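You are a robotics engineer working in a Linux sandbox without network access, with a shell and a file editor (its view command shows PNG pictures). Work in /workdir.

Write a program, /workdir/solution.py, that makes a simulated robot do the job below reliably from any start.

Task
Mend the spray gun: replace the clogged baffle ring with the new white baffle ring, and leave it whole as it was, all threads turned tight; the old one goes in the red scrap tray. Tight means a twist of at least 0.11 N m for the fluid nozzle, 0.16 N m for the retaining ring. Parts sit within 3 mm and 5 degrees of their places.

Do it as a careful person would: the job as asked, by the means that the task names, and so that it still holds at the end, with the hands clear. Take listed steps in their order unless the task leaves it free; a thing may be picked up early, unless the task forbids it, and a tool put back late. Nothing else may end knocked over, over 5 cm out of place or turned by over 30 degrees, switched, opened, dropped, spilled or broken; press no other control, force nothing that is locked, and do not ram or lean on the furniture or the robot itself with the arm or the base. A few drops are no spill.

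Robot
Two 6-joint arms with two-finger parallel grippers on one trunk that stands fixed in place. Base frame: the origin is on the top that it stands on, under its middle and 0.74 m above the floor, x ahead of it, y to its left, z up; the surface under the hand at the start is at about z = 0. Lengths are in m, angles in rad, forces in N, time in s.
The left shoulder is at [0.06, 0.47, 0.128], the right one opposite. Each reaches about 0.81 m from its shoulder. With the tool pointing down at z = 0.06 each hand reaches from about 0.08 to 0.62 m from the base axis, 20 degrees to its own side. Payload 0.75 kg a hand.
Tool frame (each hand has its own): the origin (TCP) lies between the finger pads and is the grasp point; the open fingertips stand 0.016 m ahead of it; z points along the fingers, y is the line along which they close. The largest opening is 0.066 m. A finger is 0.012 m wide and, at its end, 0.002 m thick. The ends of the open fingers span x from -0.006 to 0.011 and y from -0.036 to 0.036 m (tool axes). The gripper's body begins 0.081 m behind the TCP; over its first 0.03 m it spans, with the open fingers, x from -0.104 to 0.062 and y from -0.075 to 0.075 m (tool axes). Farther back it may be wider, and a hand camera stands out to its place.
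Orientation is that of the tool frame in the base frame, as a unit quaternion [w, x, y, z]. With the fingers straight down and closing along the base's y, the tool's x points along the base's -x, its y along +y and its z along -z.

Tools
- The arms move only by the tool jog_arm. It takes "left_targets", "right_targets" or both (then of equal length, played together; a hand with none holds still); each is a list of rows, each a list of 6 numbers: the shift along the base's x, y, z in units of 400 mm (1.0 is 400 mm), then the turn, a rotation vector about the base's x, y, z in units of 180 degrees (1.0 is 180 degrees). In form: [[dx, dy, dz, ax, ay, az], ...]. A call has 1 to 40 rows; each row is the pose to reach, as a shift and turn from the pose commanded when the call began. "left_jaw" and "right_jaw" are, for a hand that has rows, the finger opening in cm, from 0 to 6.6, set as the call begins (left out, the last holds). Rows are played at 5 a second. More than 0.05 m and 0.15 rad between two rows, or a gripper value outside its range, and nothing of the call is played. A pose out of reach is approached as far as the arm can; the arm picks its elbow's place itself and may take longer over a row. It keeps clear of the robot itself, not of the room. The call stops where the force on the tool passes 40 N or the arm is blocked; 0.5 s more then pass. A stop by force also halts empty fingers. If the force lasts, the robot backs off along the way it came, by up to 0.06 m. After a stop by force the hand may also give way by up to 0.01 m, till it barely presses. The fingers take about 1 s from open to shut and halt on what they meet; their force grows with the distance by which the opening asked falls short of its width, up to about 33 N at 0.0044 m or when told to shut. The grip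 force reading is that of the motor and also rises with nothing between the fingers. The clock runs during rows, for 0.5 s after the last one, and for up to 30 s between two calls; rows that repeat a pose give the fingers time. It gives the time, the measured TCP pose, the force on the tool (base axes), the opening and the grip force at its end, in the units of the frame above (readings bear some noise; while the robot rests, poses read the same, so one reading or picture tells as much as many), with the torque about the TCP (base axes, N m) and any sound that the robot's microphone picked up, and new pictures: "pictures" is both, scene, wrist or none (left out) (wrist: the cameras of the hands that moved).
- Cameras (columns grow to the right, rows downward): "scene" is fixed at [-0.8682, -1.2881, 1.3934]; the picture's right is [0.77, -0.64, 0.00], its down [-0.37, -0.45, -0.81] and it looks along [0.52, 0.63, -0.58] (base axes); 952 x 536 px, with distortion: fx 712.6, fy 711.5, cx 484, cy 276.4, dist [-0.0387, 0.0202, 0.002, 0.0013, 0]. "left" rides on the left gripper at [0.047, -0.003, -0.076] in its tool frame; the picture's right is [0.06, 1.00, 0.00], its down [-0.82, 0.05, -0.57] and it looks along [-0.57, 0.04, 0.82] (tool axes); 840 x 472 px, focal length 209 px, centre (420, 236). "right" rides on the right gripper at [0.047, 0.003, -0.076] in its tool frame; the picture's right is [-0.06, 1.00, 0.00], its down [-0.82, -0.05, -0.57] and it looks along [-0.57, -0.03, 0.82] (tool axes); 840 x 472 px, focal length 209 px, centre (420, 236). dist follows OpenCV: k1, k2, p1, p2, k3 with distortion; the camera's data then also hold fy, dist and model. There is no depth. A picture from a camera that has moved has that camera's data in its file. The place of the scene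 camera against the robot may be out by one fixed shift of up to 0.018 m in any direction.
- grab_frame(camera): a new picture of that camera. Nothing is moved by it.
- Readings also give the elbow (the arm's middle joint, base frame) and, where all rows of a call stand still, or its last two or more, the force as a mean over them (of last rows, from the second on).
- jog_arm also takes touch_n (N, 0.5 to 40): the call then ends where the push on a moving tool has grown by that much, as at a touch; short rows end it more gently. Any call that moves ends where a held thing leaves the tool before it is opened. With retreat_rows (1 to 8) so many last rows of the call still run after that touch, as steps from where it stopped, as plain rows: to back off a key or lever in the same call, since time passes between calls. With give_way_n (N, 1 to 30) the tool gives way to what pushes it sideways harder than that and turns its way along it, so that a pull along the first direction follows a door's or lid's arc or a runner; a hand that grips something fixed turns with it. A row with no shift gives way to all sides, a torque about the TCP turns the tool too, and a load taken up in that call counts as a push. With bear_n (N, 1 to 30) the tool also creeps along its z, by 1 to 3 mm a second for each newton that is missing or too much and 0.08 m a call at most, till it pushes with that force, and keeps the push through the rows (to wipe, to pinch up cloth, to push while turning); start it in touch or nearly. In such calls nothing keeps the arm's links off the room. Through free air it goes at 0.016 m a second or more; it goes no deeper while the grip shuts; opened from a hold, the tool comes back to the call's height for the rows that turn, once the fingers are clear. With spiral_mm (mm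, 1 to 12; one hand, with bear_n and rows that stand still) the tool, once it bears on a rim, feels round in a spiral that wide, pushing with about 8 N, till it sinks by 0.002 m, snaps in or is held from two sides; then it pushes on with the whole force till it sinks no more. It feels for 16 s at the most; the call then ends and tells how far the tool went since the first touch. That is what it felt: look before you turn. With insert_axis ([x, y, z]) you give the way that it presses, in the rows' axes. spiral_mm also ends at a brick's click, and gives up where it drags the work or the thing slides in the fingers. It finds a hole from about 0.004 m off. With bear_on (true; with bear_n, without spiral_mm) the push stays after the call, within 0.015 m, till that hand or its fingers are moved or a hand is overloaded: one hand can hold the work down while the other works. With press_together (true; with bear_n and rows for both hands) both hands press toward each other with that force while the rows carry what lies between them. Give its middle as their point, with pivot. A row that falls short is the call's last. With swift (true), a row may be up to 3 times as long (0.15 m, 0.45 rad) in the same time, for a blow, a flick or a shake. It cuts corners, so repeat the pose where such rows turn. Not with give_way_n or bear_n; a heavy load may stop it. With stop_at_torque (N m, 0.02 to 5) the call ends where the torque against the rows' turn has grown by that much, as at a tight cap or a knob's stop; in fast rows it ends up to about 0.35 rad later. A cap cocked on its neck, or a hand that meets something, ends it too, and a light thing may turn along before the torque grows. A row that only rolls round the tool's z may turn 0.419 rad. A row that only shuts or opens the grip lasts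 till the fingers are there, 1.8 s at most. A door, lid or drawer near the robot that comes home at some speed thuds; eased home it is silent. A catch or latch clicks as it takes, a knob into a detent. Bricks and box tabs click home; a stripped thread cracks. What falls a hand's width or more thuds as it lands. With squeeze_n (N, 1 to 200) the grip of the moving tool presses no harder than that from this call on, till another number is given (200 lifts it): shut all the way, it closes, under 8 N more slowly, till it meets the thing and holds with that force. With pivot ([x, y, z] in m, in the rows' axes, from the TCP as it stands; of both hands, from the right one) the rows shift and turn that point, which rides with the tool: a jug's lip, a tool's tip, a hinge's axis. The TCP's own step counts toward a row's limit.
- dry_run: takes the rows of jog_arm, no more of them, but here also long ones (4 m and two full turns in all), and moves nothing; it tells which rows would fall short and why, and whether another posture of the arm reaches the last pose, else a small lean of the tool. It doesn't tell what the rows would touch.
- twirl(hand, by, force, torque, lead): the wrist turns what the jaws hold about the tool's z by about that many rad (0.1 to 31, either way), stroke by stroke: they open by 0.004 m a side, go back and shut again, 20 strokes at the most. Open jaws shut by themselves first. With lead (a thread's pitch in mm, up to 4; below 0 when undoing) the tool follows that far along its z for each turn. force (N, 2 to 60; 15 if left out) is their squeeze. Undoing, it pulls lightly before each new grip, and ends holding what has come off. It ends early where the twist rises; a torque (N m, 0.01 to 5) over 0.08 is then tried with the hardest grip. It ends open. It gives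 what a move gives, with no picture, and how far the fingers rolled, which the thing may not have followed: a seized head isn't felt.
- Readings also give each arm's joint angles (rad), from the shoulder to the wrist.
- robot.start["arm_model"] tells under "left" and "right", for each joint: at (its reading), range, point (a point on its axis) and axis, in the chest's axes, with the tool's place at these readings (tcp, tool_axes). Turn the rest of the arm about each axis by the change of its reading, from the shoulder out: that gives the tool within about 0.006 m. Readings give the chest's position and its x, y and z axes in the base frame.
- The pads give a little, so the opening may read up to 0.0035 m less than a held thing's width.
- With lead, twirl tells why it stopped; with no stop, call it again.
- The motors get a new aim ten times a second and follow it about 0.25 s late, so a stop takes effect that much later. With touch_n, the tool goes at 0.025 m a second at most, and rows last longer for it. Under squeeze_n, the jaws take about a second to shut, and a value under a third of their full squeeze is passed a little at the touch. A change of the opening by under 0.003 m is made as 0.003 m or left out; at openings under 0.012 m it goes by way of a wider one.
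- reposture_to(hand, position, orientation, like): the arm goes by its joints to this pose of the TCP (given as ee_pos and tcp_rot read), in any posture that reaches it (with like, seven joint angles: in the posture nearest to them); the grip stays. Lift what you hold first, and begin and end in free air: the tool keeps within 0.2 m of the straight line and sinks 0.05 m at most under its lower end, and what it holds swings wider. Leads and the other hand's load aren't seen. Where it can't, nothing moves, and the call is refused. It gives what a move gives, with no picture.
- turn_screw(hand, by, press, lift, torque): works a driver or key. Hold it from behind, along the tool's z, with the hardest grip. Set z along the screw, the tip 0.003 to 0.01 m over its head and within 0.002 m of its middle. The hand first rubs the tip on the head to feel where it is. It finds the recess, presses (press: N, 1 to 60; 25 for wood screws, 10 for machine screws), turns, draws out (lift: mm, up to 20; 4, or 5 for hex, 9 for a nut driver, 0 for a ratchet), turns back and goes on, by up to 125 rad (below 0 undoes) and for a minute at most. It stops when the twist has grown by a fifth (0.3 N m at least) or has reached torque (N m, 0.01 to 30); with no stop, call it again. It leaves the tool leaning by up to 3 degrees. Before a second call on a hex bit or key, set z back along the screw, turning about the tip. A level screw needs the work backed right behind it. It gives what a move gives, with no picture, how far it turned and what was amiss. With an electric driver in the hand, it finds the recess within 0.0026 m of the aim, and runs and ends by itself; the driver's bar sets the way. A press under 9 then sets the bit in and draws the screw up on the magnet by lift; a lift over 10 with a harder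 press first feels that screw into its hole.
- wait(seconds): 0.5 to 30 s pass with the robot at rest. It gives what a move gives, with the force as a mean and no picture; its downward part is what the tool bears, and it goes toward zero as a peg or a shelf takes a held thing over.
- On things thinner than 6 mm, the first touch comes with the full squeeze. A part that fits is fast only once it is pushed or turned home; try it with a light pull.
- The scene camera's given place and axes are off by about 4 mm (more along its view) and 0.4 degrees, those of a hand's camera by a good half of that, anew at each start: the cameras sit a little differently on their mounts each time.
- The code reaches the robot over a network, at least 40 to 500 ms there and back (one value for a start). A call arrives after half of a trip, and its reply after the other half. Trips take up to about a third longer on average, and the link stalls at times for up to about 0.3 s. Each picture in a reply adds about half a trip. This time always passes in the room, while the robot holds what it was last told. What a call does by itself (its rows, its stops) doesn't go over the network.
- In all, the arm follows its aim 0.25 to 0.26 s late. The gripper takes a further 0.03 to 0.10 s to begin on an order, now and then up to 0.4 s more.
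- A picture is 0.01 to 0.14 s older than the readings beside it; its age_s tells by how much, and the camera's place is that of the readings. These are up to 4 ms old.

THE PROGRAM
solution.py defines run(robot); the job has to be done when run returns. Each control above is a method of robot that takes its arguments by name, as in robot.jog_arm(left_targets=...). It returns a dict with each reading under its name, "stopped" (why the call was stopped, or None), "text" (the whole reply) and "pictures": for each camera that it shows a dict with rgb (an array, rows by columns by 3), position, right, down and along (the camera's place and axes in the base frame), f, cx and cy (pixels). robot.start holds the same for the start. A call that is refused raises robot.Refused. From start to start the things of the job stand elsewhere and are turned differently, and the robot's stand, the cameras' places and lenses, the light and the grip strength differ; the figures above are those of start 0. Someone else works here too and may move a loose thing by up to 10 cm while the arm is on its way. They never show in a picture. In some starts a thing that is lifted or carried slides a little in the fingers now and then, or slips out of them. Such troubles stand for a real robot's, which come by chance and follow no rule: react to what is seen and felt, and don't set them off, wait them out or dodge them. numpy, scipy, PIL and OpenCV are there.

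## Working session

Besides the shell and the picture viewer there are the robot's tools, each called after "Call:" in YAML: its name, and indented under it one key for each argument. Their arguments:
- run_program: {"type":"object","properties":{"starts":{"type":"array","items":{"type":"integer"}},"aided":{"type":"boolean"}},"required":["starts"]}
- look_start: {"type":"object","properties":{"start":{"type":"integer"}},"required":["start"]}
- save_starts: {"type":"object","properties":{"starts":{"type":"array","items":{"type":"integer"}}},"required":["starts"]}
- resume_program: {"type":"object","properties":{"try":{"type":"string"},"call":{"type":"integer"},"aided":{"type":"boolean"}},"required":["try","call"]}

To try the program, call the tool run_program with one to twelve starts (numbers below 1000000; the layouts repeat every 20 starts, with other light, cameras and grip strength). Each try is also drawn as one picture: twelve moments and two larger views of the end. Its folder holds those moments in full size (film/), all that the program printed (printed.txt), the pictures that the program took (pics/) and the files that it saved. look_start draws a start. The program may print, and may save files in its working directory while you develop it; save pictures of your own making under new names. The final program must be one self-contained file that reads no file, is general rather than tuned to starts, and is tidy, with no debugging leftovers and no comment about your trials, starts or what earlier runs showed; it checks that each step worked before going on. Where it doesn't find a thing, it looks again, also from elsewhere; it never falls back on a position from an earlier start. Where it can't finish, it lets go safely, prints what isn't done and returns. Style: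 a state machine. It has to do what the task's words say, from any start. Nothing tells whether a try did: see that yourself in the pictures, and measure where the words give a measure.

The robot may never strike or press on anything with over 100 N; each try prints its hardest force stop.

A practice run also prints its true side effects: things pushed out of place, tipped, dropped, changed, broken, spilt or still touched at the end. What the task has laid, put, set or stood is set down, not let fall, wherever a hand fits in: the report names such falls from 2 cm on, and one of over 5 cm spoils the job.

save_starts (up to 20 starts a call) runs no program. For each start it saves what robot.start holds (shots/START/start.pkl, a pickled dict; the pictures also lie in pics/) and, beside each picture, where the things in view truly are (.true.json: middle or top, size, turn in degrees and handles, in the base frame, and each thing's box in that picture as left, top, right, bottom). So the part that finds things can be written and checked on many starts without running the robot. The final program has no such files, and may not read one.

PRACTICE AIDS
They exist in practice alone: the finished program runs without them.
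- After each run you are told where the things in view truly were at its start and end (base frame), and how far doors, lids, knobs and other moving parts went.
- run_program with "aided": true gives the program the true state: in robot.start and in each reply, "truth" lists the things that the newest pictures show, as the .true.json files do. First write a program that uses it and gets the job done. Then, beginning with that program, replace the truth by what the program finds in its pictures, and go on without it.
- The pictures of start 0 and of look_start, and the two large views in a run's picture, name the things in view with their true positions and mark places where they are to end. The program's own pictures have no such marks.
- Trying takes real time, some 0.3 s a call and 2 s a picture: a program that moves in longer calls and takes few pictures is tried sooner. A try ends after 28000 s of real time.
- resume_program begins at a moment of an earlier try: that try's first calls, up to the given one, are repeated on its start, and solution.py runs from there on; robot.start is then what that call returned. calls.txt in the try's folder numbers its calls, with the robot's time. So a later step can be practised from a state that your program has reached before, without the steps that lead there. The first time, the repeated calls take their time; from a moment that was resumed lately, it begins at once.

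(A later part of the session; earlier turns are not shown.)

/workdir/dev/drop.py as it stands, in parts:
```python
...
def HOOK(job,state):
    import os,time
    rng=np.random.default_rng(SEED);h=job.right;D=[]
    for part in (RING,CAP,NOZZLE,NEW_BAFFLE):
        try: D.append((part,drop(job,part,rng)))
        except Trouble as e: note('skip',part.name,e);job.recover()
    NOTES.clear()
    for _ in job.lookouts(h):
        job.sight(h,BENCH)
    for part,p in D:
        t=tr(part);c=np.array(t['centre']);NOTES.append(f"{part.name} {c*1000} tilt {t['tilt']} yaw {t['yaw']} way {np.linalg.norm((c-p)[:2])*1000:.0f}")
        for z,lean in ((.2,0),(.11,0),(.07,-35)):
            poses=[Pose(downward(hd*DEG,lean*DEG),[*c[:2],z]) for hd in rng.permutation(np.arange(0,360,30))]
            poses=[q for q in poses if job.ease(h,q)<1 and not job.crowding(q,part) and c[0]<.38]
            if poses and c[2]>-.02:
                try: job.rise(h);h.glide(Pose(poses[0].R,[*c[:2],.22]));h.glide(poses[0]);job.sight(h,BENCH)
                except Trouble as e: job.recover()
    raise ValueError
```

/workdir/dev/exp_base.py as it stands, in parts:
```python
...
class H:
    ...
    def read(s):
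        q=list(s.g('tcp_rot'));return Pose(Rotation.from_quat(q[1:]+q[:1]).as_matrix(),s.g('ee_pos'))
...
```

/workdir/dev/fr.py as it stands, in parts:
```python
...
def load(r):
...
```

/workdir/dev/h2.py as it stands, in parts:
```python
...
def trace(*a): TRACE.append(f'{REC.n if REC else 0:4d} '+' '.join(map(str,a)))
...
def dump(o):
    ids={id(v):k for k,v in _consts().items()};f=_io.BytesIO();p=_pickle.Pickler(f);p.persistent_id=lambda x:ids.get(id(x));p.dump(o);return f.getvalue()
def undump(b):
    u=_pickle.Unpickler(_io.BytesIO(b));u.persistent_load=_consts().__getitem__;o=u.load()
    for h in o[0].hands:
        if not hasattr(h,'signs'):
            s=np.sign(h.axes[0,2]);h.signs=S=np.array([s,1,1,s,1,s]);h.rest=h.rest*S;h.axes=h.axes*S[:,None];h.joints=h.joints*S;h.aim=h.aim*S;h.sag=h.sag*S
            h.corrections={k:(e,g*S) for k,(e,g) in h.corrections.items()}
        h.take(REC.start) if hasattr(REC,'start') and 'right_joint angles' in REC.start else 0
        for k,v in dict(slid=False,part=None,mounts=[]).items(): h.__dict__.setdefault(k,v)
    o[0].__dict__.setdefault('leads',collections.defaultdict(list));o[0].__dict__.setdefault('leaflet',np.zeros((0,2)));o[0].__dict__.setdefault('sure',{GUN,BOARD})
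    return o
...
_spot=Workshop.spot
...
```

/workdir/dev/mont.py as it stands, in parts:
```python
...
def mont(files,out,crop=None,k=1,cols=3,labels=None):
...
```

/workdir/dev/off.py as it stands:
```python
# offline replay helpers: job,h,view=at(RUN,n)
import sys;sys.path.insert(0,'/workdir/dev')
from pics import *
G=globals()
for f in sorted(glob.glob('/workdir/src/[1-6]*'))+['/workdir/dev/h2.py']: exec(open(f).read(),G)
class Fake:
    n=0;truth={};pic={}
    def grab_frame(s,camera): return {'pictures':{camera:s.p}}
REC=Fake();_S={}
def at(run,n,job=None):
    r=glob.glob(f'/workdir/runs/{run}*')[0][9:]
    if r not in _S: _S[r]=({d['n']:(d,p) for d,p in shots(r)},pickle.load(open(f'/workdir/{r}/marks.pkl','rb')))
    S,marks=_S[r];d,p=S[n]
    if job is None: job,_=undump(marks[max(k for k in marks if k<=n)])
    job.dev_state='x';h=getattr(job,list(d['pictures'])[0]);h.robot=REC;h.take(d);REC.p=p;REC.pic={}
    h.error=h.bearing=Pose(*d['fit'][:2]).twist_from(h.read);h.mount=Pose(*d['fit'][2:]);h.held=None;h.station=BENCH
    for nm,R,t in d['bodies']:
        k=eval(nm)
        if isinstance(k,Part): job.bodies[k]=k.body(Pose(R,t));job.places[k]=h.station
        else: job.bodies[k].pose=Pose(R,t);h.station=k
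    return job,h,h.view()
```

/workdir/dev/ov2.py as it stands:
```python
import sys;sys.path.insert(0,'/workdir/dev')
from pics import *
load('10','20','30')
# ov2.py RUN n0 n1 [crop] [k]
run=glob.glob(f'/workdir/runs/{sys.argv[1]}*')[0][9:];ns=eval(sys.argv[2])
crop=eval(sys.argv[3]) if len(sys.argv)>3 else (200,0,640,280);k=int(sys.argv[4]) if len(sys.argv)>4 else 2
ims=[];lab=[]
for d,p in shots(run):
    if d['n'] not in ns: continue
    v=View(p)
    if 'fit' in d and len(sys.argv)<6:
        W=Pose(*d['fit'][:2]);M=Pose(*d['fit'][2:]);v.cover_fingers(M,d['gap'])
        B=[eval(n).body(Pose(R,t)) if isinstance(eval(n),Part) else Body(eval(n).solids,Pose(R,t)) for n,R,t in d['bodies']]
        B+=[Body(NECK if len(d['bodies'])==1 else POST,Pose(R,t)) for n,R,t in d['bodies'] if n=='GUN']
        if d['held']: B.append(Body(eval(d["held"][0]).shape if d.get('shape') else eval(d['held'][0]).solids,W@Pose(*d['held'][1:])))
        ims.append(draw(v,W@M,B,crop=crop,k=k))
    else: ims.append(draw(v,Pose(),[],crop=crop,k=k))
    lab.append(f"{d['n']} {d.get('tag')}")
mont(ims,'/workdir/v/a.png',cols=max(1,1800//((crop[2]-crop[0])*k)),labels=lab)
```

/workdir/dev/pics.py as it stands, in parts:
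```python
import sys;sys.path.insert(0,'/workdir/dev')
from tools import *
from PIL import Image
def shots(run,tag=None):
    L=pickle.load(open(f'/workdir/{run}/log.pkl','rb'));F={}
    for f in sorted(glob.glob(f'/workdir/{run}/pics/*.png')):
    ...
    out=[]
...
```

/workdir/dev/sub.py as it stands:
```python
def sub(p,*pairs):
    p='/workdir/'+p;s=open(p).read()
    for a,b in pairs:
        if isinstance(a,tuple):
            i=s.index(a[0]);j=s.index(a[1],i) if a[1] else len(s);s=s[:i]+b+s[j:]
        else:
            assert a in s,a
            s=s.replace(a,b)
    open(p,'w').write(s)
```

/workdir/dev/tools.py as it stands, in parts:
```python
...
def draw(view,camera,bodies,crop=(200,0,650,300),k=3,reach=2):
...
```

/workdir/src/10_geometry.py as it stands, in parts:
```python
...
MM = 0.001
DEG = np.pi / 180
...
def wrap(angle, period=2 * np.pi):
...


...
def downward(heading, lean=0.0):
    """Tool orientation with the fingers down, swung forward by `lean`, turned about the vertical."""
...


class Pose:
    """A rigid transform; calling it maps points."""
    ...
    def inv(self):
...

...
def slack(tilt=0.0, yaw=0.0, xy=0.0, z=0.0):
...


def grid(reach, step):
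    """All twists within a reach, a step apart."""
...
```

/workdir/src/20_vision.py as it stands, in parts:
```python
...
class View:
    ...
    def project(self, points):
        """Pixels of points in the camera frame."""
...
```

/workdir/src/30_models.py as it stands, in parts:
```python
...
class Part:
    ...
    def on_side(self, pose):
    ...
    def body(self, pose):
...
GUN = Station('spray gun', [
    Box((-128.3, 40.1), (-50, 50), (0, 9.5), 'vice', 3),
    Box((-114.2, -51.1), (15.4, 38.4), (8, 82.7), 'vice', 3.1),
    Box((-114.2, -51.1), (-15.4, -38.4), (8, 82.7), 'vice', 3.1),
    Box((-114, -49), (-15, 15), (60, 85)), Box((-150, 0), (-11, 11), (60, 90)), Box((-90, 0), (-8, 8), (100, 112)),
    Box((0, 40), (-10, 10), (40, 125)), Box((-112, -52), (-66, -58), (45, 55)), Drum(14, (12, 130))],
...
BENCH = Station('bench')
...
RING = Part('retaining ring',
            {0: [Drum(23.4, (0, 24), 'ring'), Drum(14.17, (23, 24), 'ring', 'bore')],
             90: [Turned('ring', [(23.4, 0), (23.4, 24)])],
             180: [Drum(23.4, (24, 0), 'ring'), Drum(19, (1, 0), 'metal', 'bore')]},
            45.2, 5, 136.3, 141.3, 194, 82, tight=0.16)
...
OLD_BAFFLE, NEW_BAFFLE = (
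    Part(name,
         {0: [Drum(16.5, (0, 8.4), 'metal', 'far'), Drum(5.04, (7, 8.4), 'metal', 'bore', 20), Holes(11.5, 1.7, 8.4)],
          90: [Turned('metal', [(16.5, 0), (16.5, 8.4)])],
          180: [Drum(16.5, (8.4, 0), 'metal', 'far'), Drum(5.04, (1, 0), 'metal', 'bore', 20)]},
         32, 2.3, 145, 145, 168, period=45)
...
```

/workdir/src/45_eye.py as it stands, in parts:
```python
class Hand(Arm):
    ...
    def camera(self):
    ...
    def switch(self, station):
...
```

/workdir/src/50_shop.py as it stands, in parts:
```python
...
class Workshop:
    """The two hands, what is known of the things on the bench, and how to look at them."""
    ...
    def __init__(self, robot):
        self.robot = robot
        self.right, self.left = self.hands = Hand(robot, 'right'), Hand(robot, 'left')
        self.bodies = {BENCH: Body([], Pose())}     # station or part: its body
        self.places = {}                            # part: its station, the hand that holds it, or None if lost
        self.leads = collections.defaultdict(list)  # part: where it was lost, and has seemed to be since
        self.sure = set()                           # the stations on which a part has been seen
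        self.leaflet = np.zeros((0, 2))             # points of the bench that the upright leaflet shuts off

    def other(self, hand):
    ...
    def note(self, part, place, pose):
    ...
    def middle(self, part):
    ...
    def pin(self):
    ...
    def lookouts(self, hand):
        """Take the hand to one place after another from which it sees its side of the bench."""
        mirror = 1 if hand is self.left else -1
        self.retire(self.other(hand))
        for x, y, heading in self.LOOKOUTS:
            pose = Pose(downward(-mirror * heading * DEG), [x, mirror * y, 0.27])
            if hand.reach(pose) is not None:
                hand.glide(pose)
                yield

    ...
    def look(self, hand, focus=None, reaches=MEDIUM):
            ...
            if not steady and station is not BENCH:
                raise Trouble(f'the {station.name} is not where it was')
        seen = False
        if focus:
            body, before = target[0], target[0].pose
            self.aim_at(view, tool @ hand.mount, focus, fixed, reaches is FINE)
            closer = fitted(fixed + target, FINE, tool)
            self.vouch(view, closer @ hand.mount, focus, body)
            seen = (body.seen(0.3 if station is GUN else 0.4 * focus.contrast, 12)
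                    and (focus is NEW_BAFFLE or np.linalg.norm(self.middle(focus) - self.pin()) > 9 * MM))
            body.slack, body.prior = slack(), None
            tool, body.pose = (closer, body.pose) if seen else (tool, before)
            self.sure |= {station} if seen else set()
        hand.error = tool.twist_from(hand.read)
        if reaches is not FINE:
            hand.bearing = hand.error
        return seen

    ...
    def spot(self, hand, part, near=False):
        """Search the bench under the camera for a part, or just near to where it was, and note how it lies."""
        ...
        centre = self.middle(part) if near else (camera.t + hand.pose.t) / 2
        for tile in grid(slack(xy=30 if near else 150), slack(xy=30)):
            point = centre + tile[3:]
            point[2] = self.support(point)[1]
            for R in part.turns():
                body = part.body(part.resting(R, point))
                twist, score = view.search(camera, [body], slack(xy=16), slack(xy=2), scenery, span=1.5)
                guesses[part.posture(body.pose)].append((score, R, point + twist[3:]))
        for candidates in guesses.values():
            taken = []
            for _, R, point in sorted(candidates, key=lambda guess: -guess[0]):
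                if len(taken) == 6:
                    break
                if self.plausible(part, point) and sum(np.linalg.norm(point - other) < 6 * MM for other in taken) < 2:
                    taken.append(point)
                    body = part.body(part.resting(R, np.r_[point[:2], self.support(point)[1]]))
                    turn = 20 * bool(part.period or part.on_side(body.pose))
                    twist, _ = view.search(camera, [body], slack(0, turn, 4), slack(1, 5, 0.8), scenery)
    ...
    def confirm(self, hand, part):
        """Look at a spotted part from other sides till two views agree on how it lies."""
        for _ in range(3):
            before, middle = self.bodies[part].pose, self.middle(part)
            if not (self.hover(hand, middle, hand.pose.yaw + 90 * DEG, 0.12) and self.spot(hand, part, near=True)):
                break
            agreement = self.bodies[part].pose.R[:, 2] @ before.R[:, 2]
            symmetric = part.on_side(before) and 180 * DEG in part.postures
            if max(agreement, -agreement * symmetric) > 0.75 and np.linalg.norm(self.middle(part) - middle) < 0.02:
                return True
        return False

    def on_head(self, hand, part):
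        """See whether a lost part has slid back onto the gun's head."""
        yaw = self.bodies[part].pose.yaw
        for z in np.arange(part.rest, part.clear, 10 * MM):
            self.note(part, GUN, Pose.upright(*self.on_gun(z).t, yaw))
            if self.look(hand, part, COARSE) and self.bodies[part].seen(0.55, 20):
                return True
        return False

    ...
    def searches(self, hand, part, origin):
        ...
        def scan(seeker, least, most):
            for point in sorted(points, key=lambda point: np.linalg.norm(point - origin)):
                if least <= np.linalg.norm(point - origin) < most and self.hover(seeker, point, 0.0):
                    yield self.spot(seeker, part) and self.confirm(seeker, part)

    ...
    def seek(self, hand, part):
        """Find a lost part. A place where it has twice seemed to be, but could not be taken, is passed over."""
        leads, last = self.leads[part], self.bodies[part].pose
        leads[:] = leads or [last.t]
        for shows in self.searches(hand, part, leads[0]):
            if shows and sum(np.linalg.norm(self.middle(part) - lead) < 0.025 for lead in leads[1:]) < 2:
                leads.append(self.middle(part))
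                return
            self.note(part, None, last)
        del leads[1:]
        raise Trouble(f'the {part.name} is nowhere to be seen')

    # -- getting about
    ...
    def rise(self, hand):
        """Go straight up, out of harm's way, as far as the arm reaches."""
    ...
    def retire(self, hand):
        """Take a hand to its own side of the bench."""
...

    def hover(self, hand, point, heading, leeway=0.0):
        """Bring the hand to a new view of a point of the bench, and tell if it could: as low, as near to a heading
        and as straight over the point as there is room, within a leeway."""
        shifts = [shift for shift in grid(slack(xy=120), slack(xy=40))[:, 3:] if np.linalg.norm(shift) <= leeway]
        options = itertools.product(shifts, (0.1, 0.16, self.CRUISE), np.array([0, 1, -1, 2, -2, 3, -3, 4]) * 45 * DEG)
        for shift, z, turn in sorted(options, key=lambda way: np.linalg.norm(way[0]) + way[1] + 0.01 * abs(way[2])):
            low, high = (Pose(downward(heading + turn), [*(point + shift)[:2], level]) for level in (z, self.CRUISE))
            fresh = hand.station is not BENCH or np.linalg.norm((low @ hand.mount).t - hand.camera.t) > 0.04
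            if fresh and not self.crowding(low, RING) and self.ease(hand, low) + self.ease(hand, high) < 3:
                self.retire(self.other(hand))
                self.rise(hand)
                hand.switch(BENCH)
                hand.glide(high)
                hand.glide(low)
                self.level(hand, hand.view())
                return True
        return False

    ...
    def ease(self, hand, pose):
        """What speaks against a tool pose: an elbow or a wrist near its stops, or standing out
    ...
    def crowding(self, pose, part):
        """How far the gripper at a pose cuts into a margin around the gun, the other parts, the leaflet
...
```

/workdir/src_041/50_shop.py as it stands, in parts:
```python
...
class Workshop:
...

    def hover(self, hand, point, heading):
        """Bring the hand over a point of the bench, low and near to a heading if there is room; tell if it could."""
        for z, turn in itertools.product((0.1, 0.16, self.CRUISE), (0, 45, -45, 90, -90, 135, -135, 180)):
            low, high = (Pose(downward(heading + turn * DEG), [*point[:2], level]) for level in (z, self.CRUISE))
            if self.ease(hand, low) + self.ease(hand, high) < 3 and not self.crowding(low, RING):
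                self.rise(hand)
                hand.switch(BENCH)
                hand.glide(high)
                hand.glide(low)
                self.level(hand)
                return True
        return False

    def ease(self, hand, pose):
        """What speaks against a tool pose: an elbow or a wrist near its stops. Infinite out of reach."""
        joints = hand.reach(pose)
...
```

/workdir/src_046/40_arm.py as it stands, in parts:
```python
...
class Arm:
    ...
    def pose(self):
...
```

View /workdir/v/a.png

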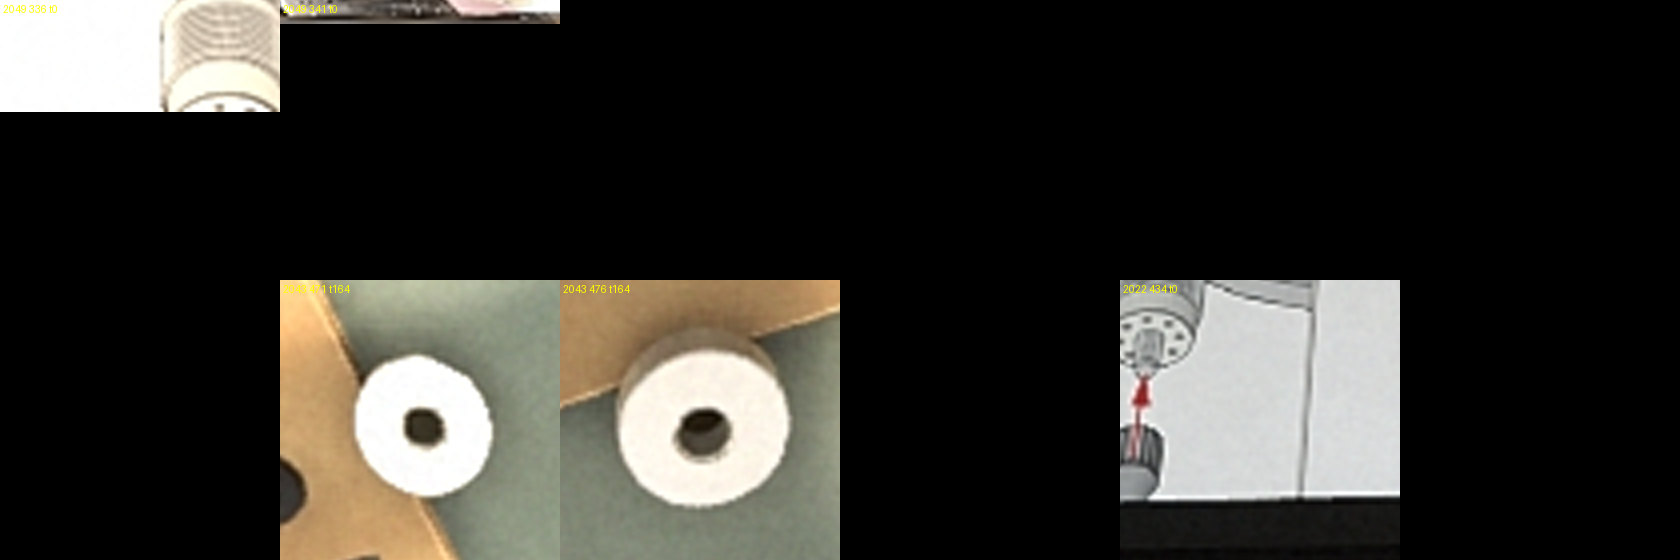

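```bash
cd /workdir; cat > dev/t19.py <<'E'
# t19.py : spot(near) on recorded spot views of the white baffle lying flat
exec(open('/workdir/dev/off.py').read())
import re,subprocess
from multiprocessing import Pool
L=[]
for l in subprocess.getoutput("grep -H 'spot white baffle ring True' /workdir/runs/0[345]*/trace.txt | grep ' true '").split('\n'):
    m=re.match(r'/workdir/runs/(\S+)/trace.txt: *(\d+).*true \[ *(\S+) +(\S+)\] z(\S+) y(\S+) t(\d+) rel\[ *(\S+) +(\S+)',l)
    r,n,x,y,z,_,t,hx,hy=m.groups();c=np.array([float(x),float(y),float(z)+4])/1e3
    if (int(t)<25 or int(t)>155) and np.hypot(float(hx)/1e3-c[0],float(hy)/1e3-c[1])<.11 and not (r.startswith('050') and int(n)>1000): L.append((r,int(n),c,int(t)))
def work(x):
    r,n,c,t=x;job,h,v=at(r,n);job.note(NEW_BAFFLE,None,Pose(t=c));ok=_spot(job,h,NEW_BAFFLE,True);P=job.bodies[NEW_BAFFLE].pose
    px=v.project(h.camera.inv()(job.middle(NEW_BAFFLE))).astype(int)
    return r,n,t,round(P.tilt/DEG) if ok else -1,draw(v,h.camera,[job.bodies[NEW_BAFFLE]],crop=(px[0]-35,px[1]-35,px[0]+35,px[1]+35),k=4)
R=Pool(2).map(work,L,chunksize=8)
bad=[x for x in R if x[3]<0 or abs(x[2]-x[3])>40]
print(len(R),sum(x[2]>90 for x in R),[x[:4] for x in bad])
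if bad: mont([x[4] for x in bad[:12]],'/workdir/v/a.png',cols=6,labels=[str(x[1:4]) for x in bad[:12]])
E
time python3 dev/t19.py
```

```text
Still running in the background as job /tmp/bash_jobs.1000/e03d58e11e0c (pid 12042).
```

View /workdir/v/a.png

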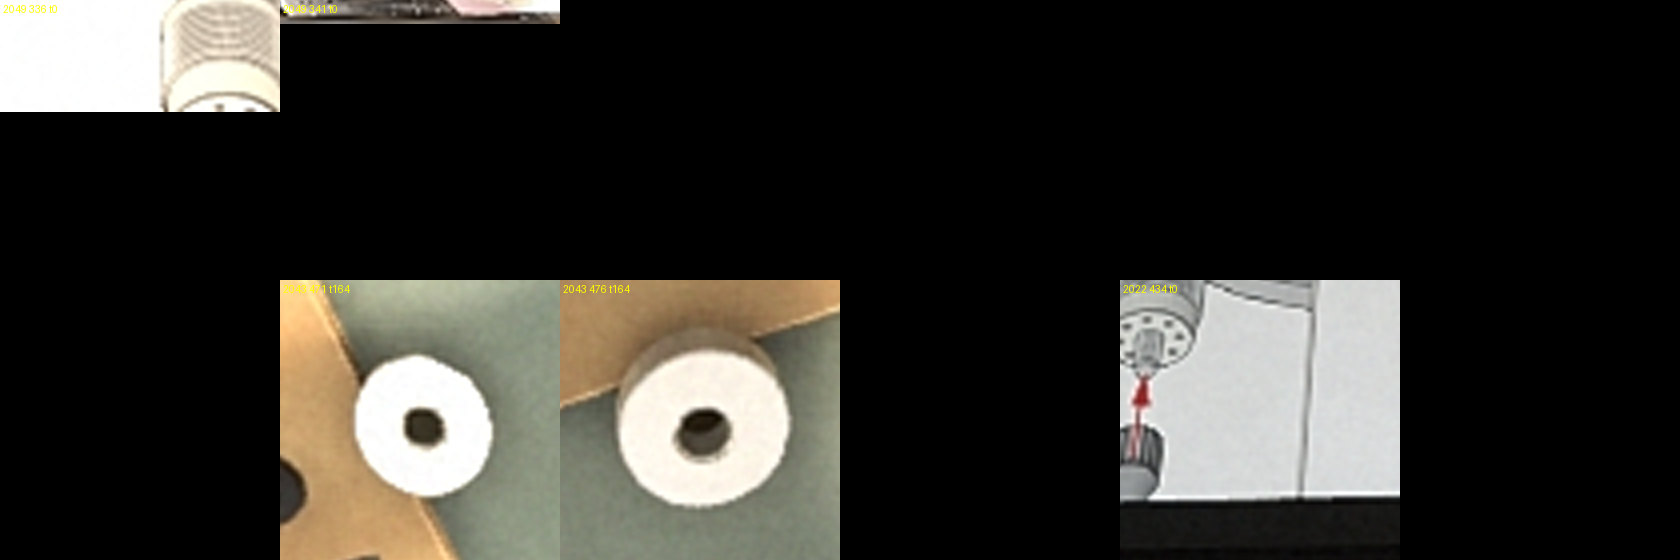

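```bash
cd /workdir; ps aux | grep t19 | head; cat /tmp/bash_jobs.1000/e03d58e11e0c/stderr | tail; free -m; sed -n 1,40p dev/pics.py
```

```text
agent    12085  0.0  0.0   4320  2700 ?        S    04:05   0:00 grep t19
               total        used        free      shared  buff/cache   available
Mem:            3984        2652        1370          13         171        1332
Swap:              0           0           0
import sys;sys.path.insert(0,'/workdir/dev')
from tools import *
from PIL import Image
def shots(run,tag=None):
    L=pickle.load(open(f'/workdir/{run}/log.pkl','rb'));F={}
    for f in sorted(glob.glob(f'/workdir/{run}/pics/*.png')):
        im=np.array(Image.open(f).convert('RGB'));F[int(im[::7,::7].sum())]=(f,im)
    out=[]
    last={}
    for d in L:
        if 'right_joint angles' in d: last={k:v for k,v in d.items() if k[:5] in('right','left_')}
        else: d.update(last)
        if d['call']=='grab_frame' and (tag is None or any(d.get('tag','').strip().startswith(t) for t in tag.split(','))):
            (c,p),=d['pictures'].items()
            if p['sum'] in F: p=dict(p,rgb=F[p['sum']][1],file=F[p['sum']][0]);out.append((d,p))
    return out
if __name__=='__main__':
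    S=shots(sys.argv[1],sys.argv[2] if sys.argv[2]!='-' else None);S=eval('S['+sys.argv[3]+']');crop=eval(sys.argv[4]);k=float(sys.argv[5])
    mont([p['rgb'] for d,p in S],'/workdir/v/a.png',crop=crop,k=k,cols=int(1800//((crop[2]-crop[0])*k)),labels=[f"{d['n']} {d.get('tag')}" for d,p in S])
```

```bash
cd /workdir; kill -- -$(cat /tmp/bash_jobs.1000/e03d58e11e0c/pid); sleep 1
python3 - <<'E'
import sys;sys.path.insert(0,'/workdir/dev')
from sub import sub
sub('/workdir/dev/off.py',("if r not in _S: _S[r]=","if r not in _S: _S.clear();_S[r]="))
s=open('/workdir/dev/t19.py').read()
s=s.replace("def work(x):\n    r,n,c,t=x;job,h,v=at(r,n);","""import os
if not os.path.exists('/workdir/v/baf.pkl'):
    D={}
    for r,n,c,t in L:
        at(r,n);(S,marks),=_S.values();D[r,n]=({n:S[n]},{0:marks[max(k for k in marks if k<=n)]})
    pickle.dump(D,open('/workdir/v/baf.pkl','wb'))
D=pickle.load(open('/workdir/v/baf.pkl','rb'));_S.clear()
def work(x):
    r,n,c,t=x;_S['runs/'+r]=D[r,n];job,h,v=at(r,n);""")
open('/workdir/dev/t19.py','w').write(s)
E
time timeout 550 python3 dev/t19.py
```

```text
Traceback (most recent call last):
  File "<stdin>", line 3, in <module>
  File "/workdir/dev/sub.py", line 2, in sub
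    p='/workdir/'+p;s=open(p).read()
                      ~~~~^^^
FileNotFoundError: [Errno 2] No such file or directory: '/workdir//workdir/dev/off.py'

real	9m10.102s
user	0m0.515s
sys	0m0.105s
```

```bash
cd /workdir; pkill -f t19.py; python3 - <<'E' && time timeout 400 python3 dev/t19.py
import sys;sys.path.insert(0,'/workdir/dev')
from sub import sub
sub('dev/off.py',("if r not in _S: _S[r]=","if r not in _S: _S.clear();_S[r]="))
s=open('/workdir/dev/t19.py').read()
s=s.replace("def work(x):\n    r,n,c,t=x;job,h,v=at(r,n);","""import os
if not os.path.exists('/workdir/v/baf.pkl'):
    D={}
    for r,n,c,t in L:
        at(r,n);(S,marks),=_S.values();D[r,n]=({n:S[n]},{0:marks[max(k for k in marks if k<=n)]})
    pickle.dump(D,open('/workdir/v/baf.pkl','wb'))
D=pickle.load(open('/workdir/v/baf.pkl','rb'));_S.clear()
def work(x):
    r,n,c,t=x;_S['runs/'+r]=D[r,n];job,h,v=at(r,n);""")
open('/workdir/dev/t19.py','w').write(s)
E
```

```text
63 14 [('037_start3', 555, 180, 90), ('037_start3', 608, 180, 90), ('046_start2010', 811, 15, -1), ('046_start2010', 815, 15, 164), ('050_start2010', 936, 15, -1), ('053_start2049', 341, 0, 180)]
real	2m35.355s
user	4m14.532s
sys	0m2.977s
```

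View /workdir/v/a.png

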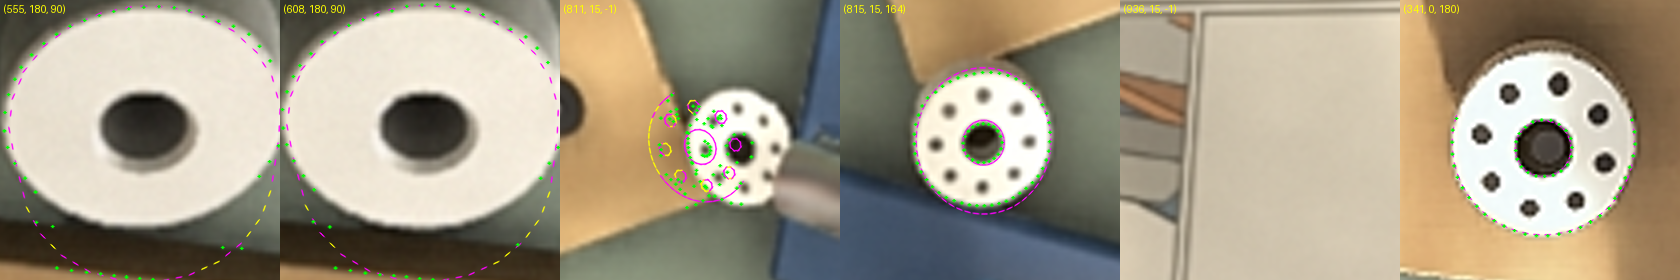

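```bash
cd /workdir; cat > dev/t20.py <<'E'
exec(open('/workdir/dev/off.py').read())
D=pickle.load(open('/workdir/v/baf.pkl','rb'))
_v=Workshop.vouch;_vy=Workshop.vary
def v2(view,camera,part,body):
    _v(view,camera,part,body)
    if not part.on_side(body.pose): print('   fit',body.pose(part.middle)/MM,'t%.0f y%.0f'%(body.pose.tilt/DEG,wrap(body.pose.yaw/DEG,45)),'%.0f/%.0f'%(body.support,body.edges))
def vy2(self,view,camera,part,pose,others):
    p=_vy(self,view,camera,part,pose,others)
    if not part.on_side(pose): print('from',pose(part.middle)/MM,'t%.0f y%.0f'%(pose.tilt/DEG,wrap(pose.yaw/DEG,45)),'to',p(part.middle)/MM,'t%.0f y%.0f'%(p.tilt/DEG,wrap(p.yaw/DEG,45)),end='')
    return p
Workshop.vouch=staticmethod(v2);Workshop.vary=vy2
for r,n,c in [('053_start2049',341,(.2706,-.2232,.018)),('046_start2010',815,(.233,-.205,.003))]:
    _S['runs/'+r]=D[r,n];job,h,v=at(r,n);job.note(NEW_BAFFLE,None,Pose(t=c));print(n,job.pin()/MM,_spot(job,h,NEW_BAFFLE,True))
E
python3 dev/t20.py
```

```text
from [ 273.8 -231.6   12.2] t0 y-5 to [ 273.8 -231.6   12.2] t0 y-5   fit [ 274.2 -230.3    9.3] t0 y-5 45/114
from [ 267.4 -210.    12.2] t0 y-5 to [ 267.4 -210.    12.2] t0 y-5   fit [ 268.1 -209.2   10.3] t0 y-6 36/105
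from [ 254.2 -207.6   12.2] t0 y-10 to [ 262.5 -214.    16.6] t16 y-17   fit [ 262.4 -214.2   16.1] t16 y-17 39/116
from [ 274.2 -241.2   12.2] t0 y-10 to [ 274.1 -232.8   16.6] t16 y-7   fit [ 273.9 -231.5   13.7] t16 y-7 41/112
from [ 249.8 -222.8   12.2] t0 y-15 to [ 249.8 -222.8   12.2] t0 y-15   fit [ 249.6 -222.8   13. ] t0 y-17 31/113
from [ 292.6 -216.    12.2] t0 y-5 to [ 283.5 -218.    16.6] t16 y-8   fit [ 282.8 -218.2   15.6] t16 y-8 30/112
from [ 270.6 -222.4   18.7] t180 y0 to [ 270.6 -222.4   18.7] t180 y0   fit [ 271.  -222.5   19.4] t180 y-0 50/50
from [ 249.  -226.4   12.2] t180 y-10 to [ 249.  -226.4   12.2] t180 y-10   fit [ 250.4 -227.    10.9] t180 y-10 11/50
from [ 281.4 -226.    12.2] t180 y5 to [ 281.4 -226.    12.2] t180 y5   fit [ 281.3 -227.1   13.7] t180 y5 19/49
from [ 251.8 -208.8   12.2] t180 y-5 to [ 251.1 -210.2   16.6] t164 y-5   fit [ 251.2 -211.    16.5] t164 y-5 8/48
from [ 273.4 -197.2   12.2] t180 y0 to [ 273.4 -197.2   12.2] t180 y0   fit [ 274.2 -198.3   11.7] t180 y0 9/32
from [ 275.4 -249.2   12.2] t180 y-10 to [ 275.4 -249.2   12.2] t180 y-10   fit [ 273.9 -250.1   17.2] t180 y-10 21/58
341 [ 270.5 -222.5   14.5] True
from [ 233.8 -191.     4.2] t0 y0 to [ 233.8 -191.     4.2] t0 y0   fit [ 233.8 -190.     4.4] t0 y-1 25/25
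from [ 234.2 -191.     4.2] t0 y0 to [ 234.2 -191.     4.2] t0 y0   fit [ 233.8 -190.     4.4] t0 y-1 25/25
from [ 253.  -199.     4.2] t0 y0 to [ 243.9 -196.1    8.6] t16 y-6   fit [ 243.7 -195.3    7.2] t16 y-8 42/78
from [ 199.4 -176.2   13.7] t0 y5 to [ 199.4 -176.2   13.7] t0 y5   fit [ 198.5 -175.6   13.6] t0 y4 12/67
from [ 251.8 -177.    13.7] t0 y0 to [ 251.8 -177.    13.7] t0 y0   fit [ 250.2 -176.9   13.9] t0 y5 16/89
from [ 226.2 -248.2   12.2] t0 y5 to [ 226.2 -248.2   12.2] t0 y5   fit [ 226.  -248.7    7.3] t0 y4 15/132
from [ 234.2 -191.     4.2] t180 y0 to [ 234.3 -191.     8.6] t164 y-3   fit [ 234.1 -189.8    5.7] t164 y-3 37/38
from [ 233.8 -191.     4.2] t180 y0 to [ 233.9 -191.     8.6] t164 y-3   fit [ 234.1 -189.8    5.7] t164 y-3 37/38
from [ 216.2 -247.8   12.2] t180 y0 to [ 216.2 -247.8   12.2] t180 y0   fit [ 215.6 -247.4   12.8] t180 y0 12/59
from [ 195.  -237.    12.2] t180 y0 to [ 195.  -237.    12.2] t180 y0   fit [ 195.4 -236.    12.4] t180 y0 7/41
from [ 260.6 -206.6    4.2] t180 y0 to [ 266.4 -204.3    8.6] t164 y11   fit [ 265.6 -203.7    7.6] t164 y10 10/26
from [ 201.  -175.8    4.2] t180 y-15 to [ 201.  -175.8    4.2] t180 y-15   fit [ 198.7 -175.7    4.4] t180 y-15 9/25
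815 [ 220.  -259.2   14.5] True
```

```bash
cd /workdir; python3 - <<'E'
import sys;sys.path.insert(0,'/workdir/dev')
from sub import sub
sub('src/50_shop.py',
("""            seen = (body.seen(0.3 if station is GUN else 0.4 * focus.contrast, 12)
""","""            share = min(0.4 * focus.contrast, 0.27 if focus.on_side(body.pose) else 1)
            seen = (body.seen(0.3 if station is GUN else share, 12)
"""),
("""        for candidates in guesses.values():
""","""        guesses[0] += [(score, np.eye(3), point) for score, _, point in guesses.get(180 * DEG, [])]
        for candidates in guesses.values():
"""),
(("""        for _ in range(3):
            before, middle = self.bodies[part].pose, self.middle(part)
""","""    def on_head("""),
"""        def agree(first, second):
            along = first.R[:, 2] @ second.R[:, 2]
            symmetric = part.on_side(first) and 180 * DEG in part.postures
            near = np.linalg.norm(first(part.middle) - second(part.middle)) < 0.02
            return near and max(along, -along * symmetric) > 0.75

        earlier = []
        for _ in range(4):
            earlier.append(self.bodies[part].pose)
            if not (self.hover(hand, self.middle(part), hand.pose.yaw + 90 * DEG) and self.spot(hand, part, near=True)):
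                break
            if any(agree(self.bodies[part].pose, pose) for pose in earlier):
                return True
        return False

"""),
("""                if least <= np.linalg.norm(point - origin) < most and self.hover(seeker, point, 0.0):
""","""                if least <= np.linalg.norm(point - origin) < most and self.hover(seeker, point, self.search_heading):
"""),
("""        del leads[1:]
""","""        del leads[1:]
        self.search_heading += 135 * DEG
"""),
("""        self.sure = set() ""","""        self.search_heading = 0.0                   # changes after each search in vain
        self.sure = set() """),
(("""    def hover(self""","""                self.retire(self.other(hand))
                self.rise(hand)
                hand.switch(BENCH)"""),
'''    def hover(self, hand, point, heading):
        """Bring the hand to a new view of a point of the bench, and tell if it could: as low, as near to a heading
        and as straight over the point as there is room."""
        def shows(camera):
            across, down, depth = camera.inv()(point * [1, 1, 0])
            fresh = hand.station is not BENCH or np.linalg.norm(camera.t - hand.camera.t) > 0.04
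            return fresh and abs(across) < depth and -0.85 * depth < down < -0.25 * depth

        shifts = [shift for shift in grid(slack(xy=120), slack(xy=40))[:, 3:] if np.linalg.norm(shift) <= 0.12]
        options = itertools.product(shifts, (0.1, 0.16, self.CRUISE), np.array([0, 1, -1, 2, -2, 3, -3, 4]) * 45 * DEG)
        for shift, z, turn in sorted(options, key=lambda way: np.linalg.norm(way[0]) + way[1] + 0.01 * abs(way[2])):
            low, high = (Pose(downward(heading + turn), [*(point + shift)[:2], level]) for level in (z, self.CRUISE))
            if (shows(low @ hand.mount) and not self.crowding(low, RING)
                    and self.ease(hand, low) + self.ease(hand, high) < 3):
'''))
sub('dev/h2.py',("o[0].__dict__.setdefault('leads'","o[0].__dict__.setdefault('search_heading',0.0);o[0].__dict__.setdefault('leads'"))
E
grep -n 'hover(' src/*; sed -n '/def confirm/,/def on_head/p;/def hover/,/def lean_over/p' src/50_shop.py; timeout 400 python3 dev/t19.py
```

```text
src/50_shop.py:313:            if not (self.hover(hand, self.middle(part), hand.pose.yaw + 90 * DEG) and self.spot(hand, part, near=True)):
src/50_shop.py:378:                if least <= np.linalg.norm(point - origin) < most and self.hover(seeker, point, self.search_heading):
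src/50_shop.py:466:    def hover(self, hand, point, heading):
    def confirm(self, hand, part):
        """Look at a spotted part from other sides till two views agree on how it lies."""
        def agree(first, second):
            along = first.R[:, 2] @ second.R[:, 2]
            symmetric = part.on_side(first) and 180 * DEG in part.postures
            near = np.linalg.norm(first(part.middle) - second(part.middle)) < 0.02
            return near and max(along, -along * symmetric) > 0.75

        earlier = []
        for _ in range(4):
            earlier.append(self.bodies[part].pose)
            if not (self.hover(hand, self.middle(part), hand.pose.yaw + 90 * DEG) and self.spot(hand, part, near=True)):
                break
            if any(agree(self.bodies[part].pose, pose) for pose in earlier):
                return True
        return False

    def on_head(self, hand, part):
    def hover(self, hand, point, heading):
        """Bring the hand to a new view of a point of the bench, and tell if it could: as low, as near to a heading
        and as straight over the point as there is room."""
        def shows(camera):
            across, down, depth = camera.inv()(point * [1, 1, 0])
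            fresh = hand.station is not BENCH or np.linalg.norm(camera.t - hand.camera.t) > 0.04
            return fresh and abs(across) < depth and -0.85 * depth < down < -0.25 * depth

        shifts = [shift for shift in grid(slack(xy=120), slack(xy=40))[:, 3:] if np.linalg.norm(shift) <= 0.12]
        options = itertools.product(shifts, (0.1, 0.16, self.CRUISE), np.array([0, 1, -1, 2, -2, 3, -3, 4]) * 45 * DEG)
        for shift, z, turn in sorted(options, key=lambda way: np.linalg.norm(way[0]) + way[1] + 0.01 * abs(way[2])):
            low, high = (Pose(downward(heading + turn), [*(point + shift)[:2], level]) for level in (z, self.CRUISE))
            if (shows(low @ hand.mount) and not self.crowding(low, RING)
                    and self.ease(hand, low) + self.ease(hand, high) < 3):
                self.retire(self.other(hand))
                self.rise(hand)
                hand.switch(BENCH)
                hand.glide(high)
                hand.glide(low)
                self.level(hand, hand.view())
                return True
        return False

    def lean_over(self, hand, pose, lean):
63 14 [('037_start3', 555, 180, 90), ('037_start3', 608, 180, 90), ('046_start2010', 811, 15, -1), ('046_start2010', 815, 15, 164), ('050_start2010', 936, 15, -1)]
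```

```bash
cd /workdir; awk '$1>=900 && $1<=1075' runs/053_start2049/trace.txt | cut -c1-200 | tail -62
```

```text
 916 grip air cap 26.9
 922 r sight spray gun True [208.9 -26.7] -85 err[-2.2 -0.6  0.   0.   0.  -3.7] rel[-10.4  29.4 226.4] h14  | held[ -9.1  26.6 198.8] tl[-1.5  0.3] in[ 2.1 -0.1 27.7] 69/81 y0.4 true [234. -13.] z199
 923 r look16  rel[ -5.9  28.4 225.6] h14 GUN60/88 NOZ43/58 NEW74/81 | held[ -5.3  25.6 198. ] tl[-0. -0.] in[ 2.1 -0.1 27.6] 70/81 y0.3 true [234. -13.] z199 y-84 t1
 926 r look8  rel[ -3.   19.2 217.3] h13 GUN56/79 NOZ29/42 NEW45/48 | held[ -2.4  16.3 189.4] tl[-0.4  0.2] in[ 2.2 -0.1 27.9] 68/81 y-0.7 true [225. -16.] z190 y-84 t1
 928 r look3  rel[ -0.5   2.8 217.7] h14 GUN57/87 NOZ4/4 NEW15/16 | held[ -0.1   0.2 189.7] tl[ 0.  -0.2] in[ 2.  -0.  28.1] 73/81 y-0.4 true [209. -21.] z191 y-84 t1
 935 r look3  rel[ -1.1   2.9 211.4] h14 GUN54/84 NEW8/8 | held[ -0.6   0.2 183.5] tl[-0.1  0.1] in[ 2.2 -0.  28. ] 74/81 y-0.1 true [209. -20.] z185 y-83 t1
 940 r look3  rel[ -0.2   2.6 212.9] h14 GUN54/84 NEW6/6 | held[  0.4  -0.2 185.1] tl[-0.2  0. ] in[ 2.2 -0.  27.9] 74/81 y-0.2 true [209. -21.] z186 y-83 t1
 942 r look3  rel[ -1.4   2.6 210.7] h15 GUN54/83 NEW6/6 | held[ -0.8  -0.3 182.9] tl[-0.3  0.4] in[ 2.3 -0.  27.9] 70/80 y0.1 true [209. -20.] z184 y-83 t1
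 944 r look3  rel[  0.3   2.6 207.1] h15 GUN51/82 NEW2/2 | held[  1.2  -0.4 179.4] tl[-0.9  0.5] in[ 2.4 -0.  27.8] 70/81 y0.0 true [209. -22.] z180 y-83 t1
 946 r look3  rel[ -0.7   3.1 203.9] h14 GUN49/81 NEW1/1 | held[  0.1   0.1 176.1] tl[-0.7  0.4] in[ 2.3 -0.  27.9] 71/80 y0.0 true [210. -21.] z177 y-83 t1
 948 r look3  rel[ -1.2   3.4 199.5] h14 GUN50/81 NEW1/1 | held[ -0.8   0.6 171.8] tl[ 0.2 -0.1] in[ 2.3 -0.  27.8] 74/80 y0.1 true [210. -20.] z173 y-83 t0
 950 r look3  rel[  0.1   2.4 197. ] h14 GUN45/77 | held[  0.9  -0.7 169.3] tl[-0.6  0.4] in[ 2.4 -0.  27.7] 72/80 y0.0 true [209. -21.] z170 y-83 t1
 952 r look3  rel[ -0.9   3.  195.9] h14 GUN48/76 | held[ -0.1  -0.1 168.2] tl[-0.6  0.4] in[ 2.4 -0.  27.7] 74/80 y-0.0 true [209. -20.] z169 y-83 t1
 952 stir 1.0
 954 r look3  rel[  0.    3.  191.8] h14 GUN48/79 | held[  0.5   0.2 164.3] tl[ 0.  -0.2] in[ 2.4 -0.  27.6] 72/79 y-0.2 true [210. -21.] z165 y-83 t0
 956 r look3  rel[ -0.2   3.2 189. ] h15 GUN46/75 | held[  0.4   0.3 161.5] tl[-0.2 -0.1] in[ 2.4 -0.  27.6] 72/79 y0.2 true [210. -21.] z162 y-83 t1
 958 r look3  rel[ -0.4   2.8 186.5] h14 GUN44/74 | held[  0.4  -0.2 158.9] tl[-0.6  0.2] in[ 2.4 -0.  27.7] 73/79 y-0.2 true [209. -21.] z159 y-83 t1
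 960 r look3  rel[ -0.3   3.  185.3] h15 GUN45/74 | held[  0.5   0.  157.7] tl[-0.6  0.1] in[ 2.4 -0.  27.7] 73/79 y0.2 true [210. -21.] z158 y-83 t1
 960 stir 1.0
 962 r look3  rel[ -0.1   3.3 181.8] h15 GUN43/73 | held[  0.4   0.4 154.1] tl[-0.1  0.4] in[ 2.4 -0.  27.8] 72/81 y0.1 true [210. -21.] z155 y-83 t1
 964 r look3  rel[ -0.1   3.1 181.1] h15 GUN40/71 | held[  0.4   0.2 153.4] tl[-0.   0.1] in[ 2.2 -0.  27.8] 69/79 y0.0 true [210. -21.] z154 y-83 t1
 966 r look8 True rel[ -0.8   2.7 181.1] h15 GUN43/74 NOZ16/16 CAP99/104 | cap[ -0.1   0.1 153.6] y0.6 true [210. -21.] z154 y-83 t0
 966 == fit the ring
 970 r sight parts board True [ 241.2 -293.4] -101 err[-1.6 -0.8  0.   0.   0.   0.4] rel[ 80.7  -2.4 202.4] h45 
 973 r look16 True rel[79.5  3.7 88.6] h45 BOA61/62 RIN96/96 | ring[81.4  0.1  8.6] true [ 226. -373.] z8 y6 t0
 975 r look8 True rel[78.2  2.1 52. ] h45 BOA57/58 RIN96/96 | ring[81.3  0.1  8.6] true [ 226. -373.] z8 y6 t0
 977 r look8 True rel[78.8  1.6 39.2] h45 BOA54/56 RIN94/96 | ring[81.4  0.1  8.6] true [ 226. -373.] z8 y6 t0
 979 r look8 True rel[78.   2.2 31.4] h45 BOA51/55 RIN94/96 | ring[81.   0.1  8.6] true [ 226. -373.] z8 y6 t0
 981 grip retaining ring 45.1
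 987 r sight spray gun True [210.9 -27.1] -85 err[-1.4 -1.8 -0.   0.   0.  -4.3] rel[ -6.  -20.4 234.1] h179  | held[ -5.2 -16.9 212.8] tl[-1.  -1.2] in[ 2.7  0.  21.5] 48/81 true [193. -21.] z213 y14
 988 r look16  rel[-22.2 -34.2 226.9] h179 GUN47/54 NOZ10/16 CAP14/97 | held[-20.  -29.4 205.9] tl[-5.  -4.7] in[ 2.7  0.  21.5] 48/81 true [193. -21.] z213 y140 t1
 991 r look8  rel[ -0.3 -16.3 228.1] h-180 GUN42/66 CAP0/18 | held[  0.1 -13.6 206.7] tl[-0.3  1.2] in[ 2.9  0.  21.4] 56/81 true [209. -40.] z206 y141 t7
 993 r look3  rel[ -0.7  -1.6 224.5] h179 GUN42/72 CAP2/16 | held[ -0.4   1.7 203.4] tl[ 0.3 -0.1] in[ 3.   0.  21.2] 51/81 true [223. -38.] z201 y140 t7
 997 r look3  rel[ -0.   -2.5 215.2] h180 GUN41/73 CAP4/26 | held[  0.3   0.5 193.9] tl[0.1 0.5] in[ 2.8  0.1 21.3] 58/81 true [222. -38.] z191 y140 t7
1004 r look3  rel[ -0.5  -3.8 216.2] h180 GUN42/74 CAP2/18 | held[ -0.2  -1.1 194.7] tl[0.3 1. ] in[ 2.7  0.1 21.5] 56/81 true [221. -38.] z192 y141 t7
1008 r look3  rel[ -0.7  -2.9 216.9] h180 GUN42/73 CAP3/20 | held[ -0.5  -0.  195.4] tl[0.3 0.7] in[ 2.7  0.1 21.5] 53/81 true [222. -37.] z193 y140 t7
1010 r look3  rel[  0.2  -2.8 212.6] h180 GUN39/74 CAP4/30 | held[  0.5  -0.  191.2] tl[0.1 0.7] in[ 2.8  0.  21.5] 56/81 true [222. -38.] z189 y140 t7
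1012 r look3  rel[ -0.   -2.6 210.6] h180 GUN40/73 NOZ2/4 CAP7/33 | held[  0.4   0.2 189.2] tl[-0.2  0.9] in[ 2.8  0.  21.4] 60/81 true [222. -38.] z186 y140 t7
1014 r look3  rel[ -1.1  -2.5 206.6] h-180 GUN36/72 NOZ5/9 CAP8/42 | held[ -0.7   0.1 185.1] tl[-0.1  1. ] in[ 2.7  0.1 21.5] 62/81 true [222. -37.] z183 y141 t7
1016 r look3  rel[ -0.2  -3.2 201.5] h-180 GUN36/73 NOZ9/16 CAP7/48 | held[  0.3  -0.4 180. ] tl[-0.4  0.9] in[ 2.8  0.1 21.5] 63/81 true [221. -38.] z178 y141 t7
1018 r look3  rel[ -0.3  -2.6 200. ] h180 GUN35/72 NOZ8/16 CAP7/59 | held[  0.3   0.2 178.7] tl[-0.6  0.8] in[ 2.9  0.1 21.4] 65/81 true [222. -38.] z176 y140 t7
1018 stir 1.0
1020 r look3  rel[ -1.1  -2.6 198.9] h180 GUN35/70 NOZ7/16 CAP6/60 | held[ -0.8   0.6 177.7] tl[0.5 0.3] in[ 2.9  0.1 21.2] 65/81 true [222. -37.] z175 y140 t7
1022 r look3  rel[ -0.7  -2.7 199.1] h180 GUN35/72 NOZ8/16 CAP4/60 | held[ -0.5   0.4 177.9] tl[0.3 0.5] in[ 2.9  0.1 21.3] 65/81 true [221. -37.] z175 y140 t7
1022 stir 1.0
1024 r look3  rel[ -1.1  -3.  198.7] h180 GUN36/70 NOZ8/16 CAP4/60 | held[ -0.9  -0.1 177.3] tl[0.4 1.3] in[ 2.5  0.1 21.5] 66/81 true [221. -37.] z175 y140 t8
1026 r look3  rel[ -1.   -2.9 198.9] h-180 GUN34/71 NOZ10/16 CAP5/60 | held[ -0.7  -0.  177.5] tl[0.2 1.3] in[ 2.5  0.1 21.4] 66/81 true [221. -37.] z175 y140 t8
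1026 stir 1.5
1028 r look3  rel[ -1.6  -3.  198.1] h-180 GUN35/69 NOZ10/16 CAP7/64 | held[ -1.4   0.2 176.7] tl[0.5 0.8] in[ 2.3  0.1 21.4] 66/81 true [221. -37.] z175 y140 t8
1030 r look3  rel[ -1.   -3.3 198.5] h-179 GUN35/69 NOZ8/16 CAP7/61 | held[ -0.7  -0.  177.4] tl[0.1 0.6] in[ 2.6  0.1 21.2] 65/81 true [221. -37.] z175 y140 t8
1030 stir 2.0
1032 r look3  rel[ -1.4  -3.7 198.2] h-180 GUN34/68 NOZ10/16 CAP8/61 | held[ -1.1  -0.4 176.9] tl[0.4 0.5] in[ 2.3  0.1 21.4] 63/81 true [221. -37.] z175 y140 t8
1034 r look3  rel[ -0.3  -3.8 198.2] h-180 GUN35/69 NOZ9/16 CAP7/61 | held[  0.2  -0.5 177. ] tl[-0.2  0.6] in[ 2.4  0.1 21.3] 63/81 true [221. -38.] z175 y140 t7
1034 stir 2.5
1036 r look3  rel[ -1.1  -3.  197.5] h180 GUN35/69 NOZ8/16 CAP7/68 | held[ -0.7   0.6 176.5] tl[0.4 0.5] in[ 2.4  0.1 21.1] 64/81 true [221. -38.] z174 y139 t8
1044 r look8  rel[ -1.6 -23.2 219.3] h180 GUN38/59 CAP1/15 | held[ -0.9 -19.2 198.7] tl[-0.6 -0.3] in[ 2.7  0.1 20.8] 56/81 true [202. -39.] z198 y139 t7
1047 r look3  rel[ -0.8  -4.2 222.1] h-180 GUN42/69 CAP2/18 | held[ -0.3  -0.6 201.5] tl[-0.1  0.8] in[ 2.7  0.1 20.8] 57/81 true [221. -38.] z199 y140 t8
1054 r look3  rel[  0.   -3.8 214.1] h-180 GUN40/68 NOZ3/5 CAP6/33 | held[  0.6  -0.4 193.1] tl[-0.4  1.2] in[ 2.4  0.  21.2] 56/81 true [221. -39.] z192 y140 t8
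1061 r look3  rel[ -0.9  -3.4 213.9] h-180 GUN39/68 NOZ1/7 CAP9/36 | held[ -0.6   0.1 193.1] tl[-0.1  0.9] in[ 2.6 -0.  21. ] 56/81 true [221. -38.] z192 y140 t8
1066 r look3  rel[ -0.7  -4.1 214.3] h-180 GUN37/68 NOZ1/4 CAP7/31 | held[ -0.2  -0.6 193.5] tl[-0.3  0.9] in[ 2.7  0.  20.9] 55/81 true [220. -38.] z193 y140 t8
1072 r look3  rel[ -0.2  -4.1 211. ] h-180 GUN38/68 NOZ2/9 CAP9/40 | held[  0.4  -0.7 190. ] tl[-0.6  0.9] in[ 2.4 -0.  21.2] 57/81 true [221. -39.] z189 y139 t7
1074 r look3  rel[ -0.7  -4.  208.6] h-179 GUN36/68 NOZ4/11 CAP9/42 | held[ -0.1  -0.5 187.7] tl[-0.9  0.8] in[ 2.4  0.  21.1] 61/81 true [221. -38.] z186 y140 t7
```

```bash
cd /workdir; python3 dev/ov2.py 053_start2049 '[987,988,991,993]' '(120,0,720,330)' 1 && python3 - <<'E'
from PIL import Image
im=Image.open('/workdir/v/a.png');print(im.size)
E
sed -i 's/cols=max(1,1800/cols=max(1,int(sys.argv[6]) if len(sys.argv)>6 else 1800/' dev/ov2.py; python3 dev/ov2.py 053_start2049 '[987,988,991,993]' '(200,0,640,330)' 2
```

```text
(1800, 660)
```

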